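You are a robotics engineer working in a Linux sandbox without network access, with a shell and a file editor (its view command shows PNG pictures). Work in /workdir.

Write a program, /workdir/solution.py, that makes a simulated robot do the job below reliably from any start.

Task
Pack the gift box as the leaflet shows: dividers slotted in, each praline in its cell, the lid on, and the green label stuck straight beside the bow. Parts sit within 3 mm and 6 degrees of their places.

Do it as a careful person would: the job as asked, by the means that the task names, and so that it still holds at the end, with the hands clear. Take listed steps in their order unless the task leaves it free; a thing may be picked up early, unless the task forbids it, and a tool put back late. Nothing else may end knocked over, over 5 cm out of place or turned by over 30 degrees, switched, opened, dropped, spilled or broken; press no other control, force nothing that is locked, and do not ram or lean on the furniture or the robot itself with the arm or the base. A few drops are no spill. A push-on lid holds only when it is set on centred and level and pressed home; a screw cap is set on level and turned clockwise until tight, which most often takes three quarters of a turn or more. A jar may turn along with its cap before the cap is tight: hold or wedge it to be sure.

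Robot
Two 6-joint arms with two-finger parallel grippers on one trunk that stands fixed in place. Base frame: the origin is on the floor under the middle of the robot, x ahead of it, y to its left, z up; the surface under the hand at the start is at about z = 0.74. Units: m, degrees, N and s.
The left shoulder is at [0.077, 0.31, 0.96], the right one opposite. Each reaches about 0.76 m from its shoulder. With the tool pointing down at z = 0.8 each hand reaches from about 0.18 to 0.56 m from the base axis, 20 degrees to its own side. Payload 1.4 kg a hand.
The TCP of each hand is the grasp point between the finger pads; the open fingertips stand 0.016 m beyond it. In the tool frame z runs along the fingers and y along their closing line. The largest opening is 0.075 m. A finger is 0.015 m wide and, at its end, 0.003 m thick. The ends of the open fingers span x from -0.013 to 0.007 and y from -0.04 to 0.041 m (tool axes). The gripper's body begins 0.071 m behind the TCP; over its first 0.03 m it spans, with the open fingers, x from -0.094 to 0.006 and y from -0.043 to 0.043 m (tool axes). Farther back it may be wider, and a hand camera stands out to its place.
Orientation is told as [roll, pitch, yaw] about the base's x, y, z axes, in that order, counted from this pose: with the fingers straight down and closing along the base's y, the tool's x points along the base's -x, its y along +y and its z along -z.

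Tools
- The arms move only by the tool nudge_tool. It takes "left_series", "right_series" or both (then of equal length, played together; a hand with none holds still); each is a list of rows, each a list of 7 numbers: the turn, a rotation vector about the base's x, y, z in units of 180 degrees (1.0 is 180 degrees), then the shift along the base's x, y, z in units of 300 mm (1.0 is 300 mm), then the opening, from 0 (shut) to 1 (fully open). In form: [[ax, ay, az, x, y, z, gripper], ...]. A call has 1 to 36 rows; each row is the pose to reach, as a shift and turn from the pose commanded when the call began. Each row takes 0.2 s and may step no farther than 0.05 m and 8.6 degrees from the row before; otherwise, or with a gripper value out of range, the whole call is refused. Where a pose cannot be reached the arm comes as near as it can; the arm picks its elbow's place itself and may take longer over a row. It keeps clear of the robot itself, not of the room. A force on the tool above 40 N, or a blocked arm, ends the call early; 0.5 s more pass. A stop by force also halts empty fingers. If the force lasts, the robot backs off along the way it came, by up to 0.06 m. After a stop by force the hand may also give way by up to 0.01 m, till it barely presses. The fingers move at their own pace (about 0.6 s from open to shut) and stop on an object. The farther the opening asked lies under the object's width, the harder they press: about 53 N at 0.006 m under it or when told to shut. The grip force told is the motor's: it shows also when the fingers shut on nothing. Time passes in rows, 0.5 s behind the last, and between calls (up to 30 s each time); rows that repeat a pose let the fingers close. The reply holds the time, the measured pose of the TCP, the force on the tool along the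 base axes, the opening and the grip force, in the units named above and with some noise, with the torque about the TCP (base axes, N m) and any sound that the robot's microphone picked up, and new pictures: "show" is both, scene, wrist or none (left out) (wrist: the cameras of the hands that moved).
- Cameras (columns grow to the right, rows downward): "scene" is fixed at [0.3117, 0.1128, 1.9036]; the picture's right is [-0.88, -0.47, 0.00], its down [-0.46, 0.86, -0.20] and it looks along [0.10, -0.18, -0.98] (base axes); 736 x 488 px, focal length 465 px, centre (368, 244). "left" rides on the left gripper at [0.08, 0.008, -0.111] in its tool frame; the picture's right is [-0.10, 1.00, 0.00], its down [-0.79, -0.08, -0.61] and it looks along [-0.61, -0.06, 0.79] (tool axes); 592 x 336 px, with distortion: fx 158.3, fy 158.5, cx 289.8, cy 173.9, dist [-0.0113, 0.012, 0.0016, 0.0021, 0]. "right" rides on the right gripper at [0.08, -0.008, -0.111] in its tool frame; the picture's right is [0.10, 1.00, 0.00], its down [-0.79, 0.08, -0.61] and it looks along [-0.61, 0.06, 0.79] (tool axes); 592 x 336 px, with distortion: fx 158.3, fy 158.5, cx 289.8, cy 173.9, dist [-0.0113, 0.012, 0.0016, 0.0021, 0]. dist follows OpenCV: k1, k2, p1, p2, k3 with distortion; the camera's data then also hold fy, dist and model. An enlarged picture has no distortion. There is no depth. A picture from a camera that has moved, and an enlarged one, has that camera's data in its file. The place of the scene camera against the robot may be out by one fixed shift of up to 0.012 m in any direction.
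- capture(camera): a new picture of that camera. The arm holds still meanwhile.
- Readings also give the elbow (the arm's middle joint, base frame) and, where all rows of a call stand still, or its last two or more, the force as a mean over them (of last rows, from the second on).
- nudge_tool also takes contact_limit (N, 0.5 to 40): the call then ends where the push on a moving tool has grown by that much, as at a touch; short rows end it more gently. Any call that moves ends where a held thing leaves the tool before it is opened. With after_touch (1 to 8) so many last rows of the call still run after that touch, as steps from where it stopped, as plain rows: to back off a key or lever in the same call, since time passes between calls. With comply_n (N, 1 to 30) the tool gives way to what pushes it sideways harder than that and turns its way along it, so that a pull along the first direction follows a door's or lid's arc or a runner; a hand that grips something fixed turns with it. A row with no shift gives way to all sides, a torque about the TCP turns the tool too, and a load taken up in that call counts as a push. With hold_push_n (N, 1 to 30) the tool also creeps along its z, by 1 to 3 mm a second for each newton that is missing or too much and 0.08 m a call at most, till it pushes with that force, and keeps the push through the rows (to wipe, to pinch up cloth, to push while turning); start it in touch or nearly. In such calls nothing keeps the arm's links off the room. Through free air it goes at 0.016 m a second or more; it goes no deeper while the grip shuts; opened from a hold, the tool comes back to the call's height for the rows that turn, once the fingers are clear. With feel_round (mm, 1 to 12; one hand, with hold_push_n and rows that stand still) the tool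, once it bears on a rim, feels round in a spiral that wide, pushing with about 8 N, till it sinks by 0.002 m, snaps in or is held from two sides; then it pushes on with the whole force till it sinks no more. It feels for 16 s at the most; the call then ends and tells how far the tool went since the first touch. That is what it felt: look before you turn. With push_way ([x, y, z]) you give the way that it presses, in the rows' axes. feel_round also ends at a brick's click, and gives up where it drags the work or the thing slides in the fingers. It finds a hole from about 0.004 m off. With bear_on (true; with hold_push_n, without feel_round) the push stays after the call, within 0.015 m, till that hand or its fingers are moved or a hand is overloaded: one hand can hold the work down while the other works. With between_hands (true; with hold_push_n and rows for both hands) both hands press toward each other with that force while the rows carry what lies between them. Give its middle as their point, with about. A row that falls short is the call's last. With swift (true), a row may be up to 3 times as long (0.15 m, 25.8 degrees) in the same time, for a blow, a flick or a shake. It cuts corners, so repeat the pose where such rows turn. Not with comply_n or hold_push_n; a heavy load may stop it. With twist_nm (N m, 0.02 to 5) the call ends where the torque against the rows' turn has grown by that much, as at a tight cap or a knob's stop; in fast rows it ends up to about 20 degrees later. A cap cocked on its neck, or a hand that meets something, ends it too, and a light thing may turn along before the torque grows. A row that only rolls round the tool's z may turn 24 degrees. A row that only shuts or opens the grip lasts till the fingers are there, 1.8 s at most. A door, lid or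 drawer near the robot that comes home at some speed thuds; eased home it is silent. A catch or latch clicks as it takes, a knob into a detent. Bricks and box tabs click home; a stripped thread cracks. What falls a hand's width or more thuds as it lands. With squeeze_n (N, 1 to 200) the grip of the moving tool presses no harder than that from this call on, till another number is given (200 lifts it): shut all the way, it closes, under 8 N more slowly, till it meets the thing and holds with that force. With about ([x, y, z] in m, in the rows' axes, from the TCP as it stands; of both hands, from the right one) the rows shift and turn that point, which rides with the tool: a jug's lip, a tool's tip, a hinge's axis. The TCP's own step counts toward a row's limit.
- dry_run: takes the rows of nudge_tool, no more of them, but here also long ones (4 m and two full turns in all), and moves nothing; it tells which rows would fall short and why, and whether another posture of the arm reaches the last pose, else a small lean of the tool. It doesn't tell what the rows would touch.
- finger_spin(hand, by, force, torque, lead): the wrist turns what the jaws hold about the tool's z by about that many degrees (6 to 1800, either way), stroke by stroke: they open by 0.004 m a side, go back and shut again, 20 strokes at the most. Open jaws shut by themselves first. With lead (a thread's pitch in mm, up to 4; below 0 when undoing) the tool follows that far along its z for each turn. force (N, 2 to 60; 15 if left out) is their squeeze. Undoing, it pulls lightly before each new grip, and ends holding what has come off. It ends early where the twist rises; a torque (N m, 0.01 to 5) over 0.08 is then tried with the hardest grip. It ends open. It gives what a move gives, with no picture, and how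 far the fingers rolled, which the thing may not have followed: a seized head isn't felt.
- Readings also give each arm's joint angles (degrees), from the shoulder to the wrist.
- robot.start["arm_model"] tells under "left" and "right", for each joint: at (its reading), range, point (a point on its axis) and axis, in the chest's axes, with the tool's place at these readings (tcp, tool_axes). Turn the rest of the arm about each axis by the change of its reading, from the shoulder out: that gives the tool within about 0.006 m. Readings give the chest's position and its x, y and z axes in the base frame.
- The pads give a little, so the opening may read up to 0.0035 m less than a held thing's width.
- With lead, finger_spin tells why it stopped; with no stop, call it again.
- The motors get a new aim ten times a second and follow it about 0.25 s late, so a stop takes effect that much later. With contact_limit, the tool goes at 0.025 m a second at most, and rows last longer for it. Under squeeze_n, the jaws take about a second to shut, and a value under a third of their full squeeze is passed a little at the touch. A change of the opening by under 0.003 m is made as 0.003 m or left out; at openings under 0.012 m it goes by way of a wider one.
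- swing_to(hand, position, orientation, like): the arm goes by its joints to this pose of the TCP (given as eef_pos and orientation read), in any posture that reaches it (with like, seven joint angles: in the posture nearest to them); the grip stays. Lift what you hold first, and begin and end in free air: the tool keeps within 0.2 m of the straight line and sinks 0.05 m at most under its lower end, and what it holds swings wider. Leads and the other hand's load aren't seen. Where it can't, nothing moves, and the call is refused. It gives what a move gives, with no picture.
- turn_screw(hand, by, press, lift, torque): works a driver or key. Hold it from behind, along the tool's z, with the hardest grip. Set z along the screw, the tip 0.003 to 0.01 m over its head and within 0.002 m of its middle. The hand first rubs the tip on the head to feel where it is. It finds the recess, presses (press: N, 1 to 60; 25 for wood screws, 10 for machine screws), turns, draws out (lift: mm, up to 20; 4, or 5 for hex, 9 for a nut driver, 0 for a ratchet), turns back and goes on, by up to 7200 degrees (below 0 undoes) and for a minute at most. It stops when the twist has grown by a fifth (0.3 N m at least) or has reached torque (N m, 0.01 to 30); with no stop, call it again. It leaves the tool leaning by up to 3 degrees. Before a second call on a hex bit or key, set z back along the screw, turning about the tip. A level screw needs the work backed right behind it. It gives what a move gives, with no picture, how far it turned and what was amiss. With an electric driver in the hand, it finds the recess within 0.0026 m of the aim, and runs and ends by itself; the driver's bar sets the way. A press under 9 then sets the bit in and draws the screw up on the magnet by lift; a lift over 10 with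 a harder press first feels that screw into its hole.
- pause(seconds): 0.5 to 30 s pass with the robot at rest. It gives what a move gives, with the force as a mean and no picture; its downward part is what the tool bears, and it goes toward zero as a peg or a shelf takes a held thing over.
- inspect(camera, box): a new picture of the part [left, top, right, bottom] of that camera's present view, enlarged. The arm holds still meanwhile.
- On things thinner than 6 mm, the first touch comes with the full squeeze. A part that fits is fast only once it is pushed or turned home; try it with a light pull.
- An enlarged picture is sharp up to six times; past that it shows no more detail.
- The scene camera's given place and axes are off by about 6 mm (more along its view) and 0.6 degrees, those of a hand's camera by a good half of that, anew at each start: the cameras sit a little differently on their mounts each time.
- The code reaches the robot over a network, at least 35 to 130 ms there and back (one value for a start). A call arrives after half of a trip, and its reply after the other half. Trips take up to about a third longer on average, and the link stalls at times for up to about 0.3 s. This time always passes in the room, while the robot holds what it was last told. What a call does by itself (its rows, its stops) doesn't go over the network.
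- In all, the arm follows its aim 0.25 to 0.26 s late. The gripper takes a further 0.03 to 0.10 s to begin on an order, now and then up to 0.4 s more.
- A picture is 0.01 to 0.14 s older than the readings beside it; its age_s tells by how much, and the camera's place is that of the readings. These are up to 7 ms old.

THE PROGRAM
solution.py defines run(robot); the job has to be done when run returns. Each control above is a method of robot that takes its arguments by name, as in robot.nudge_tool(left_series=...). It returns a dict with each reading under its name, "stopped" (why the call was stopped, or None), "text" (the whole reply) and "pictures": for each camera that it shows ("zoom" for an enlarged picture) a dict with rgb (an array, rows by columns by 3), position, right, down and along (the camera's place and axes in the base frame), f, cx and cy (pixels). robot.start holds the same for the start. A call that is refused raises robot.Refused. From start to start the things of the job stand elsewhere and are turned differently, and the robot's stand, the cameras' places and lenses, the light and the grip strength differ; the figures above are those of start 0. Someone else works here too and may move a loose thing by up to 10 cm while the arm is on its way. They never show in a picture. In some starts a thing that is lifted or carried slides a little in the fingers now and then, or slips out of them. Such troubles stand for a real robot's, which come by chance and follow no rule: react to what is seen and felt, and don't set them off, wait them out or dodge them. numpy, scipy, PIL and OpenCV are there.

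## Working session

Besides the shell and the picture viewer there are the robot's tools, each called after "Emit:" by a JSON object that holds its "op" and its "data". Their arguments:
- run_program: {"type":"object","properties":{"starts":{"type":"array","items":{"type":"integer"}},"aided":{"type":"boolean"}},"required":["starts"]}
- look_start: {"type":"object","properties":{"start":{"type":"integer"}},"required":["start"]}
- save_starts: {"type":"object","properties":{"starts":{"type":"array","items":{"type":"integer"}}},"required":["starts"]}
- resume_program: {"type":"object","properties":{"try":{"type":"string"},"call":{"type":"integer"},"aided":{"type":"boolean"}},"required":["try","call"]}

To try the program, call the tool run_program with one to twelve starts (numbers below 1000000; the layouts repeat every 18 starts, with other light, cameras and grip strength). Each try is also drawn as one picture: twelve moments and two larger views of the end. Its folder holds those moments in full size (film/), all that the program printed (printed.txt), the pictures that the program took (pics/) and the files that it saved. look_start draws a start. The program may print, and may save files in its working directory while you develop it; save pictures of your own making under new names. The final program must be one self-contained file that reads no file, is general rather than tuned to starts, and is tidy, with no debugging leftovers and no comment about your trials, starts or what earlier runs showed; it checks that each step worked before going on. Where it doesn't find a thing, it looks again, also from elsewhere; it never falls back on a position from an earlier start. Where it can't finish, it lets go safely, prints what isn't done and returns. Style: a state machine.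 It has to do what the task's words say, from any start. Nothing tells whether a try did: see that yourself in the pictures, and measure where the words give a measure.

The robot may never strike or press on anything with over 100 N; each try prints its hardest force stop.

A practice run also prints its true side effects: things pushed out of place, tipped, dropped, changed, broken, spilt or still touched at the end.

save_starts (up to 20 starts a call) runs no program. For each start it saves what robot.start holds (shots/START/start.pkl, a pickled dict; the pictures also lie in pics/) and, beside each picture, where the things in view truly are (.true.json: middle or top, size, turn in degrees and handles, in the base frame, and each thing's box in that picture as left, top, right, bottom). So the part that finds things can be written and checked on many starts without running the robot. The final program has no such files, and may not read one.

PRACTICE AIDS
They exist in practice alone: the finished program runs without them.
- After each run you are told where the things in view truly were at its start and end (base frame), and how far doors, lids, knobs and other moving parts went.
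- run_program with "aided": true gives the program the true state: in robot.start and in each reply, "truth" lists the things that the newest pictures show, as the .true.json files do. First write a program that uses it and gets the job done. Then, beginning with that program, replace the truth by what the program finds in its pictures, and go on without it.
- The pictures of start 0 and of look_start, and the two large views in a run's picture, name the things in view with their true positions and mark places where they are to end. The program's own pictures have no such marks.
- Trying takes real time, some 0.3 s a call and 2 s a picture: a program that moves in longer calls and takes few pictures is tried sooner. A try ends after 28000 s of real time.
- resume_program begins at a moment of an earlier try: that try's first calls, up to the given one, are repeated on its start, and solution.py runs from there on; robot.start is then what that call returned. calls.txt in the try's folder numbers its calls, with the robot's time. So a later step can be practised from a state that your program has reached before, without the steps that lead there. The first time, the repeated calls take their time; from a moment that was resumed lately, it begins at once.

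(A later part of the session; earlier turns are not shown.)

```bash
cd /workdir; wc -l src/*.py dev/*.py; cat build.sh; ls runs | tail -5; ls runs/028_start8 | head -80; cat runs/028_start8/log.txt | cut -c1-260
```

```text
    95 src/a_geom.py
   229 src/b_arm.py
   235 src/c_vision.py
   245 src/d_parts.py
    54 src/e_calib.py
    96 src/f_room.py
   226 src/g_cell.py
   529 src/h_job.py
    37 dev/base.py
    27 dev/c1.py
    17 dev/c2.py
     9 dev/c3.py
    15 dev/c4.py
    21 dev/c5.py
    16 dev/c6.py
     7 dev/c7.py
    27 dev/col.py
    27 dev/e1.py
    30 dev/e10.py
    14 dev/e11.py
    31 dev/e2.py
    20 dev/e3.py
    16 dev/e4.py
    36 dev/e5.py
    23 dev/e6.py
    19 dev/e7.py
    13 dev/e8.py
    19 dev/e9.py
    10 dev/f1.py
    33 dev/f2.py
    11 dev/g1.py
    47 dev/kin.py
    15 dev/l1.py
    20 dev/m1.py
    23 dev/p1.py
    42 dev/p2.py
    23 dev/p3.py
    45 dev/pre.py
     3 dev/sv.py
    65 dev/t1.py
    15 dev/t2.py
    21 dev/t3.py
    12 dev/t4.py
    35 dev/t5.py
    55 dev/trace.py
    30 dev/vis0.py
    97 dev/vis1.py
    38 dev/xlib.py
  2773 total
#!/bin/bash
# build.sh [exp.py ...] = dev build ; build.sh final = clean build
cd /workdir
if [ "$1" = final ]; then cat src/*.py | grep -v '#DEV$' | grep -v '^#MASKS' > solution.py; else cat src/*.py dev/trace.py $@ > solution.py; fi
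python3 -m py_compile solution.py && rm -rf __pycache__
024_start8
025_start8
026_start8
027_start8
028_start8
calls.txt
ck059.pkl
ck069.pkl
ck080.pkl
ck081.pkl
ck092.pkl
ck110.pkl
ck144.pkl
ck156.pkl
film
film.png
log.txt
pics
printed.txt
s141.png
s160.png
solution.py
t062_001.jpg
t064_002.jpg
t071_003.jpg
t072_004.jpg
t081_005.jpg
t081_006.jpg
t084_007.jpg
t086_008.jpg
t088_009.jpg
t095_010.jpg
t095_011.jpg
t096_012.jpg
t103_013.jpg
t103_014.jpg
t104_015.jpg
t109_016.jpg
t109_017.jpg
t110_018.jpg
t117_019.jpg
t117_020.jpg
t117_021.jpg
t120_022.jpg
t120_023.jpg
t120_024.jpg
t127_025.jpg
t127_026.jpg
t127_027.jpg
t132_028.jpg
t132_029.jpg
t132_030.jpg
t135_031.jpg
t135_032.jpg
t135_033.jpg
t158_034.jpg
t158_035.jpg
t158_036.jpg
t158_037.jpg
truth060.pkl
truth061.pkl
truth062.pkl
truth063.pkl
truth064.pkl
truth065.pkl
truth066.pkl
truth067.pkl
truth068.pkl
truth069.pkl
truth070.pkl
truth071.pkl
truth072.pkl
truth073.pkl
truth074.pkl
truth075.pkl
truth076.pkl
truth077.pkl
truth078.pkl
truth079.pkl
truth080.pkl
truth081.pkl
truth082.pkl
truth083.pkl
truth084.pkl
truth085.pkl
[59] STATE <lambda> 167.8 0
[59] STATE take_lid 167.8 0
[62] recognise lid 0.91 0.96 [644.5, -135.5, 736.8, -0.4, 0.6, -83.1]
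[62] lid grip [-0.0, -6.5, 33.7, -108.5, 108.5, 32.2]
[64] measure lid 0.88 [642.8, -133.3, 736.8, -0.1, 0.5, -82.7]
[65]   settle [-1.51  0.64 -3.78] [-0.01  0.42  0.12]
[66]   settle [-1.5   0.74 -3.59] [0.01 0.32 0.22]
[67]   settle [0.28 0.77 0.57] [-0.03 -0.08  0.07]
[68] pinch 0.0608
[69] STATE set_lid 197.4 25
[71] measure box 0.66 [354.0, -157.5, 740.6, 0.7, -0.9, 150.7]
[72] lid in hand 0.90 [1.3, -1.1, 0.6, -0.2, 0.1, 0.1]
[73]   settle [3.27 2.35 2.46] [ 0.69 -0.97  0.23]
[74]   settle [0.24 0.51 1.09] [-0.17 -0.26 -0.07]
[77] lid rel [-4.3, -3.6, -1.2, 0.1, 0.1, -0.2] [-5.2, -1.3, 11.9]
[80] STATE check_lid 222.6 45
[81] measure closed box 0.71 [348.7, -156.5, 740.7, 0.2, -0.9, 150.3]
[81] ribbon 1.00 [-0.1, 0.5, 0.3, -0.1, -0.1, 0.2]
[81] STATE <lambda> 222.6 46
[81] STATE take_label 222.6 46
[84] recognise label 0.88 0.97 [545.9, 418.2, 818.4, 0.2, 0.5, -8.1]
[86] measure label 0.97 [546.1, 419.6, 815.6, 0.4, 0.6, -7.8]
[88] label 0.63 [-2.7, -5.8, 1.3, 0.1, 0.4, -0.2] [-33.4, -0.0, 4.4, -80.9, 80.9, -61.0]
[89]   settle [-0.4  -1.49 -2.79] [-0.54  0.52 -0.01]
[90]   settle [ 0.1  -0.47  0.47] [-0.11  0.04 -0.15]
[92] STATE aim_label 261.4 77
[95] measure closed box 0.71 [349.7, -158.6, 739.6, 0.3, -0.4, 150.4]
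[95] ribbon 0.98 [0.7, 0.1, -0.0, 0.0, 0.0, -0.0]
[96] label in hand 0.91 [1.5, 2.8, -3.0, 0.2, 1.5, 0.1]
[96] off [-0.4, 2.4, 26.5, 1.3, 27.1, -0.0]
[96]   settle [ -1.47   1.66 -18.56] [-1.21  2.08  0.3 ]
[97]   settle [-0.69 -0.65  4.53] [-0.61 -0.03 -0.14]
[98]   settle [ 1.04 -1.04  3.45] [-1.03 -0.94 -0.15]
[99]   settle [-0.02 -0.45  4.22] [-0.29 -0.1  -0.03]
[100]   settle [-0.56 -0.11  1.68] [-0.06  0.11 -0.13]
[101]   settle [-1.19 -0.26 -1.  ] [ 0.05  0.28 -0.13]
[103] measure closed box 0.71 [349.7, -158.8, 739.6, 0.3, -0.3, 150.4]
[103] ribbon 0.97 [0.7, 0.1, -0.0, 0.0, 0.0, 0.0]
[104] label in hand 0.91 [-1.7, 1.5, -0.6, -0.1, -0.2, 0.1]
[104] off [-1.5, 1.4, 11.2, 0.0, 24.9, 0.3]
[104]   settle [-1.74 -0.72 -8.09] [ 0.1   0.03 -0.25]
[105]   settle [-2.23  0.49 -2.65] [ 0.49  0.49 -0.14]
[106]   settle [ 0.9  -2.19  1.61] [-0.45 -0.7  -0.06]
[107]   settle [ 0.41 -1.1   1.38] [-0.24 -0.35 -0.06]
[108]   settle [0.   0.1  0.75] [0.1  0.03 0.05]
[109] measure closed box 0.73 [349.8, -158.7, 739.7, 0.3, -0.4, 150.4]
[109] ribbon 0.98 [0.7, 0.1, -0.0, 0.0, 0.0, 0.0]
[110] label in hand 0.91 [0.4, -0.4, 0.1, 0.1, -0.1, 0.0]
[110] off [0.7, -0.4, 2.2, 0.2, 24.8, -0.0]
[110] STATE lay_label 286.3 104
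[110]   settle [ 1.13  1.17 -4.04] [0.25 0.04 0.08]
[111]   settle [ 0.28  1.25 -2.29] [ 0.55  0.56 -0.01]
[112]   settle [ 0.11  0.25 -1.63] [ 0.56  0.56 -0.01]
[113]   settle [1.16 0.18 2.02] [0.45 0.38 0.09]
[114]   settle [ 0.66 -1.29  1.88] [ 0.3   0.13 -0.11]
[115]   settle [-0.16  0.92  0.1 ] [ 0.8   0.76 -0.  ]
[117] measure closed box 0.72 [349.9, -158.7, 739.6, 0.3, -0.4, 150.4]
[117] ribbon 0.97 [0.7, 0.1, -0.0, 0.0, 0.0, -0.0]
[117] far edge 1.00 [0.4, 1.2, -0.1, 0.2, 21.7, 0.5] [-0.26  1.09]
[117]   settle [ 0.1   1.58 -3.01] [ 0.66  0.53 -0.1 ]
[118]   settle [ 0.14 -0.14 -1.29] [ 0.53  0.49 -0.1 ]
[119]   settle [-0.13 -0.25 -0.19] [ 0.58  0.57 -0.1 ]
[120] measure closed box 0.71 [349.9, -158.7, 739.6, 0.3, -0.4, 150.4]
[120] ribbon 0.98 [0.7, 0.1, -0.0, 0.0, 0.0, -0.0]
[120] far edge 1.00 [0.9, 0.0, -0.2, 0.1, 18.1, 0.2] [-1.37  0.47]
[120]   settle [ 1.21  1.19 -2.24] [ 0.57  0.56 -0.1 ]
[121]   settle [ 1.72 -1.18  3.61] [ 0.35  0.35 -0.01]
[122]   settle [-1.09  1.45 -3.38] [ 1.06  0.97 -0.19]
[123]   settle [-0.09  0.44 -1.92] [ 0.14  0.   -0.01]
[124]   settle [-0.18  0.23 -1.72] [ 0.24  0.18 -0.01]
[125]   settle [-1.07  0.74 -1.67] [ 0.54  0.47 -0.  ]
[127] measure closed box 0.72 [349.9, -158.8, 739.6, 0.3, -0.4, 150.4]
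[127] ribbon 0.98 [0.8, 0.1, -0.0, 0.0, 0.0, -0.0]
[127] far edge 1.00 [-0.9, -1.5, 0.2, -0.1, 10.9, -0.1] [-1.15 -1.96]
[127]   settle [ 0.92 -1.63  0.51] [ 0.14  0.02 -0.02]
[128]   settle [0.23 0.26 0.85] [ 0.6   0.45 -0.31]
[129]   settle [0.24 0.35 1.15] [ 0.9   0.73 -0.1 ]
[130]   settle [ 2.34 -1.09  1.55] [ 0.42  0.32 -0.01]
[131]   settle [ 0.32 -0.23 -0.87] [ 0.82  0.78 -0.  ]
[132] measure closed box 0.71 [349.7, -158.8, 739.6, 0.3, -0.4, 150.4]
[132] ribbon 0.98 [0.7, 0.1, -0.0, 0.0, 0.0, 0.0]
[132] far edge 1.00 [-0.7, 0.4, 0.2, 0.1, 15.0, 0.4] [-0.02  0.2 ]
[132]   settle [-0.32 -0.86 -0.86] [0.82 0.78 0.  ]
[133]   settle [ 0.65  0.11 -0.93] [0.9  0.74 0.01]
[134]   settle [ 0.26 -0.18 -0.94] [0.9  0.73 0.01]
[135] measure closed box 0.73 [349.8, -158.9, 739.5, 0.3, -0.4, 150.4]
[135] ribbon 0.98 [0.7, 0.1, -0.0, 0.0, 0.0, 0.0]
[135] far edge 1.00 [0.3, -0.0, -0.0, 0.1, 16.3, 0.2] [0.22 0.2 ]
[136]   settle [2.41 0.86 0.34] [ 0.28 -0.71  0.16]
[137]   settle [ 0.18 -0.55 -0.39] [ 0.02 -0.15  0.04]
[138] dab [20.6, 0.6, -3.2, -0.1, 0.3, 0.2] [-1.9, -1.1, 5.8]
[138] left [295.1, -94.1, 798.0, -36.0, -134.0, 88.0] [0.9, 0.3, 0.2] 0.0002
[144] STATE press_label 333.9 170
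[145]   settle [ 1.21  0.97 -0.86] [ 0.21 -0.2   0.14]
[146]   settle [ 0.29  0.08 -1.13] [0.12 0.05 0.03]
[147] dab [8.2, -1.1, -3.2, -0.3, -0.3, 0.1] [-1.8, -0.5, 5.3]
[148]   settle [-0.94  0.64 -0.92] [ 0.13 -0.11  0.05]
[149]   settle [-0.15  0.95 -0.84] [ 0.26 -0.29  0.  ]
[150] dab [-8.5, 0.0, -3.4, -0.1, -0.2, -0.0] [-1.2, -1.0, 4.3]
[151]   settle [-1.76 -0.58 -3.48] [-0.12  0.48 -0.17]
[152]   settle [ 0.59 -0.64 -0.33] [-0.12 -0.32  0.28]
[153] dab [-23.3, -1.2, -3.5, -0.2, -0.1, 0.2] [-0.7, -0.6, 4.4]
[156] STATE check_label 358.7 188
[158] measure closed box 0.53 [351.1, -155.3, 739.4, 0.5, -0.5, 150.2]
[158] recognise closed box 1.01 0.73 [336.4, -146.9, 739.6, 0.5, -0.4, 150.2]
[158] ribbon 0.99 [1.5, 0.2, -0.0, 0.0, 0.0, -0.0]
[158] final 0.99 [-1.8, -0.1, -0.4, -0.1, -0.1, 0.0]
[158] left [299.1, 400.2, 952.4, -34.2, 166.2, 3.1] [-0.9, -0.7, 0.3] 0.0122
[162] [{'name': 'praline box', 'centre': [0.338, -0.149, 0.756], 'size': [0.239, 0.082, 0.03], 'yaw': -29.0, 'tilt': 0, 'foot_top_z': [0.74, 0.771]}]
[165] [{'name': 'praline box', 'centre': [0.338, -0.149, 0.756], 'size': [0.239, 0.082, 0.03], 'yaw': -29.0, 'tilt': 0, 'foot_top_z': [0.74, 0.771]}, {'name': 'clear gift lid', 'centre': [0.338, -0.148, 0.774], 'size': [0.245, 0.089, 0.033], 'yaw': -29.0, 'til
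```

```bash
cd /workdir; cat src/a_geom.py src/b_arm.py
```

```text
"""Packs the praline gift box: dividers, pralines, lid and label, in the leaflet's order.

The scene camera says roughly where things are. Every grasp and every placement is then
steered by a hand camera, which fits edge models of the parts to enlarged pictures.
Poses are 4x4 matrices in the base frame; lengths are in metres, angles in degrees.
"""
from dataclasses import dataclass
from functools import cached_property, lru_cache
from itertools import product

import cv2
import numpy as np
from numpy.linalg import inv, norm
from scipy.optimize import least_squares

# ---------------------------------------------------------------------------- geometry

UP = np.array([0.0, 0.0, 1.0])


def rotation(vector):
    return cv2.Rodrigues(np.radians(np.asarray(vector, float)))[0]


def rotation_vector(matrix):
    return np.degrees(cv2.Rodrigues(np.ascontiguousarray(matrix[:3, :3]))[0].ravel())


def pose(position=(0, 0, 0), turn=(0, 0, 0)):
    matrix = np.eye(4)
    matrix[:3, :3] = rotation(turn)
    matrix[:3, 3] = position
    return matrix


def shift(x=0.0, y=0.0, z=0.0):
    return pose((x, y, z))


def rot_x(angle):
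    return pose(turn=(angle, 0, 0))


def rot_y(angle):
    return pose(turn=(0, angle, 0))


def rot_z(angle):
    return pose(turn=(0, 0, angle))


def at(position, frame):
    """The frame's orientation at another position."""
    moved = frame.copy()
    moved[:3, 3] = position
    return moved


def apply(frame, points):
    return np.asarray(points, float) @ frame[:3, :3].T + frame[:3, 3]


def heading(vector):
    return float(np.degrees(np.arctan2(vector[1], vector[0])))


def yaw_of(frame):
    return heading(frame[:3, 0])


def wrap(angle, period=360.0):
    return (angle + period / 2) % period - period / 2


def unit(vector):
    return vector / (norm(vector, axis=-1, keepdims=True) + 1e-12)


def gap(a, b):
    """Distance and angle between two poses."""
    return norm(a[:3, 3] - b[:3, 3]), norm(rotation_vector(b @ inv(a)))


def blend(a, b, share):
    turned = pose(turn=share * rotation_vector(b @ inv(a))) @ a
    return at(a[:3, 3] + share * (b[:3, 3] - a[:3, 3]), turned)


def ramp(value, low, high):
    return np.clip((value - low) / (high - low), 0, 1)


class Setback(Exception):
    """A step did not work out; the state machine looks again and retries it."""


# ---------------------------------------------------------------------------- the arms

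FINGERS_DOWN = rot_y(180)
FULL_OPENING = 0.075
FINGERTIP = 0.016
# A finger's cross-sections along the tool's z: (z, x of its slanted edge, thickness).
FINGER_SECTIONS = np.array([(FINGERTIP, -0.005, 0.003), (-0.009, -0.029, 0.008),
                            (-0.03, -0.052, 0.017), (-0.068, -0.094, 0.027)])
UPPER_ARM, FOREARM, WRIST = 0.264, (0.245, 0.06), 0.074
WRIST_TO_TCP = shift(0.1663, 0, -0.044) @ rot_y(90)
JOINT_LOW = np.array([-148, -88, 22, -88, 2, -118.0])
JOINT_HIGH = np.array([173, 118, 175, 88, 178, 118.0])
COMFORT = np.array([20, 20, 40, 20, 20, 20.0])
FRICTION_BAND = np.array([0.3, 1.15, 0.75, 0.62, 0.65, 0.6])
ALL_BUT_ELBOW, SMOOTH_JOINTS = [0, 1, 3, 4, 5], [0, 3, 4, 5]


class Kinematics:
    """Closed-form model of one arm; side is 1 for the left and -1 for the right one."""

    def __init__(self, side, displacement=0.0):
        self.side = side
        self.shoulder = np.array([0.06, 0.3 * side, 0.96]) + displacement

    def forward(self, q):
        s = self.side
        return (pose(self.shoulder, (0, 0, -s * q[0])) @ pose((0.02, 0, 0), (0, q[1], 0))
                @ pose((0, 0, UPPER_ARM), (0, q[2] - 90, 0))
                @ pose((FOREARM[0], 0, FOREARM[1]), (0, q[3], 0))
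                @ pose((WRIST, 0, 0), (0, 0, s * (q[4] - 90))) @ rot_x(-s * q[5]) @ WRIST_TO_TCP)

    def inverse(self, tool):
        wrist = tool @ inv(WRIST_TO_TCP)
        w = wrist[:3, 3] - self.shoulder
        azimuth = heading(w)
        m = rot_z(-azimuth) @ wrist
        pitch = np.arctan2(-m[2, 0], m[0, 0])
        swing = np.degrees(np.arcsin(np.clip(m[1, 0], -1, 1)))
        roll = np.degrees(np.arctan2(-m[1, 2], m[1, 1]))
        out = np.hypot(w[0], w[1]) - 0.02 - WRIST * np.cos(pitch)
        rise = w[2] + WRIST * np.sin(pitch)
        a, b, d = UPPER_ARM, np.hypot(*FOREARM), np.hypot(out, rise)
        bend, lift = np.degrees(np.arccos(np.clip(
            [(d * d - a * a - b * b) / (2 * a * b), (a * a + d * d - b * b) / (2 * a * d)], -1, 1)))
        upper = 90 - heading((out, rise)) - lift
        elbow = bend + heading(FOREARM)
        return np.array([-self.side * azimuth, upper, elbow, np.degrees(pitch) - upper - elbow + 90,
                         90 + self.side * swing, -self.side * roll])

    def nearest(self, tool, q, free, height_weight=1.0):
        """Joint angles that put the TCP at the tool's position, moving only the free joints."""
        def miss(angles):
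            now = self.forward(angles)
            return np.r_[(tool[:3, 3] - now[:3, 3]) * [1e3, 1e3, 1e3 * height_weight],
                         rotation_vector(tool @ inv(now)) * [0.3, 0.3, 1.5]]
        q = q.copy()
        for _ in range(2):
            error = miss(q)
            slopes = np.array([error - miss(q + 0.01 * np.eye(6)[j]) for j in free]).T / 0.01
            q[free] += np.linalg.lstsq(slopes, error, rcond=None)[0]
        return q

    def margin(self, tool):
        """Degrees left to the nearest joint limit; negative when out of reach."""
        q = self.inverse(tool)
        return min((q - JOINT_LOW).min(), (JOINT_HIGH - q).min())

    def strain(self, tool):
        """What it costs to hold this pose: nothing while all joints are well within their range."""
        q = self.inverse(tool)
        margins = np.minimum(q - JOINT_LOW, JOINT_HIGH - q)
        return np.inf if margins.min() < 2 else float(np.square(np.maximum(1 - margins / COMFORT, 0)).sum())

    def line(self, start, end, step):
        distance, angle = gap(start, end)
        count = int(max(distance / step, angle / 6)) + 1
        return [np.clip(self.inverse(blend(start, end, (k + 1) / count)), JOINT_LOW, JOINT_HIGH)
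                for k in range(count)]

    def azimuth(self, point):
        return heading(np.asarray(point)[:2] - self.shoulder[:2])


class Arm:
    """Moves one arm. Each joint is led by its friction band, so that it stops where it should.

    Poses and joint angles are the readings corrected by the joints' calibrated offsets.
    """

    def __init__(self, robot, readings, name):
        self.robot, self.readings, self.name = robot, readings, name
        self.stated = self.model = Kinematics(1 if name == "left" else -1)
        self.offsets, self.calibrated = np.zeros(6), False
        if "pictures" not in readings or name not in readings["pictures"]: return  #DEV
        self.command = self.reading
        self.lens = readings["pictures"][name]
        self.stated_mount = self.mount = inv(self.reading) @ stated_camera(self.lens)
        self.gains = np.ones(3)
        self.grip = min(1.0, self.opening / FULL_OPENING)
        self.lead = {1: FRICTION_BAND.copy(), -1: -FRICTION_BAND}

    @property
    def reading(self):
        roll, pitch, yaw = self.readings[self.name + "_orientation"]
        return at(self.readings[self.name + "_eef_pos"],
                  rot_z(yaw) @ rot_y(pitch) @ rot_x(roll) @ FINGERS_DOWN)

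    @property
    def joints(self):
        return self.stated.inverse(self.reading) + self.offsets

    @property
    def pose(self):
        return self.model.forward(self.joints)

    @property
    def opening(self):
        return self.readings[self.name + "_opening"]

    @property
    def slack(self):
        """The command's offset at which no joint is pushed either way."""
        return (self.lead[1] + self.lead[-1]) / 2

    def send(self, commands, **options):
        """Plays commanded poses, split up to fit the row limits."""
        poses, last = [], self.command
        for target in commands:
            distance, angle = gap(last, target)
            count = int(max(distance / 0.048, angle / 8.3)) + 1
            poses += [blend(last, target, (k + 1) / count) for k in range(count)]
            last = target
        for first in range(0, len(poses), 36):
            part = poses[first:first + 36]
            rows = [[*rotation_vector(p @ inv(self.command)) / 180,
                     *(p[:3, 3] - self.command[:3, 3]) / 0.3, self.grip] for p in part]
            reply = self.robot.nudge_tool(**{self.name + "_series": np.array(rows).tolist()}, **options)
            self.readings.update(reply)
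            self.command = part[-1]
            if reply["stopped"]:
                self.command = self.reading
                self.lead = {1: FRICTION_BAND.copy(), -1: -FRICTION_BAND}
                raise Setback(reply["stopped"])

    def follow(self, path, free=True):
        """Follows a path of joint angles and eases off. In free air it learns from where it came to rest."""
        last, way, commands = self.joints, np.zeros(6), []
        for q in path:
            moving = np.abs(q - last) > 0.06
            way = np.where(moving, np.sign(q - last), way)
            last = np.where(moving, q, last)
            leads = np.where(way > 0, self.lead[1], np.where(way < 0, self.lead[-1], self.slack))
            commands.append(self.stated.forward(last + leads - self.offsets))
        commands += [commands[-1]] * 2 + [self.stated.forward(last + self.slack - self.offsets)]
        self.send(commands)
        lesson = np.clip(0.5 * (last - self.joints), -0.25, 0.25) * free
        for sign in (1, -1):
            learned = self.lead[sign] + np.where(way == sign, lesson, 0)
            self.lead[sign] = sign * np.clip(sign * learned, 0.4 * FRICTION_BAND, 1.9 * FRICTION_BAND)

    def line(self, *targets, step=0.03, free=True):
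        """Moves the TCP along straight lines, at most step metres per row."""
        stops = (self.pose, *targets)
        self.follow([q for a, b in zip(stops, targets) for q in self.model.line(a, b, step)], free)

    def creep(self, target, step=0.003):
        """A short, slow and exact move. The elbow, which sticks and jumps, stays as it is."""
        start, q, path = self.pose, self.joints, []
        count = int(gap(start, target)[0] / step) + 1
        for k in range(count):
            q = self.model.nearest(blend(start, target, (k + 1) / count), q, ALL_BUT_ELBOW)
            path.append(q)
        self.follow(path)

    def settle(self, target, sideways=0.0005, height=0.0015, tries=6):
        """Repeats small corrections, each with the smoothest joints that can make it."""
        for _ in range(tries):
            off = target[:3, 3] - self.pose[:3, 3]
            turn = rotation_vector(target @ inv(self.pose))
            LOG("  settle", off * 1e3, turn)  #DEV
            if norm(turn[:2]) > 1.3 or norm(off) > 0.008:
                self.line(target, step=0.01)
            elif abs(off[2]) > height:
                self.creep(target)
            elif norm(off[:2]) > sideways or abs(turn[2]) > 0.3:
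                self.follow([self.model.nearest(target, self.joints, SMOOTH_JOINTS, 0.05)])
            else:
                break

    def swing(self, target):
        """Goes by the joints, in free air. This also tells where the command stands."""
        joints = self.model.inverse(target) - self.offsets
        command = self.stated.forward(joints)
        turn = command @ inv(FINGERS_DOWN)
        angles = np.degrees([np.arctan2(turn[2, 1], turn[2, 2]), -np.arcsin(turn[2, 0]),
                             np.arctan2(turn[1, 0], turn[0, 0])])
        self.readings.update(self.robot.swing_to(
            hand=self.name, position=command[:3, 3].tolist(), orientation=angles.tolist(),
            like=np.insert(joints, 2, 0).tolist()))
        self.command = command

    def open_to(self, width, **options):
        self.grip = float(np.clip(width / FULL_OPENING, 0, 1))
        self.send([self.command], **options)

    def close(self, force=200):
        """Shuts the fingers and returns the width at which they stop."""
        self.open_to(0, squeeze_n=force)
        return self.opening

    def facing(self, point, tilt, turn=0.0):
        """The tool at a point, leaning away from the shoulder and rolled round its own axis."""
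        return at(point, rot_z(self.model.azimuth(point)) @ rot_y(-tilt) @ rot_z(turn) @ FINGERS_DOWN)

    def look(self, points, border=0.01):
        """An enlarged picture of the hand camera that takes in these points."""
        seen = apply(inv(self.pose @ self.mount), points).reshape(-1, 3)
        depth = np.maximum(seen[:, 2:], 0.05)
        pixels = seen[:, :2] / depth * self.lens["f"] + [self.lens["cx"], self.lens["cy"]]
        size, margin = np.array(self.lens["rgb"].shape[1::-1]), border * self.lens["f"] / depth
        low, high = (pixels - margin).min(0), (pixels + margin).max(0)
        half = size / 2 * np.clip(((high - low) / size).max(), 1 / 5, 0.9)
        middle = np.clip((low + high) / 2, half, size - half)
        box = np.r_[middle - half, middle + half].round().astype(int).tolist()
        picture = self.robot.inspect(camera=self.name, box=box)["pictures"]["zoom"]
        joints = self.stated.inverse(stated_camera(picture) @ inv(self.stated_mount)) + self.offsets
        tool = self.model.forward(joints)
        return View(picture, tool @ self.mount, tool, self.opening, self.gains)
```

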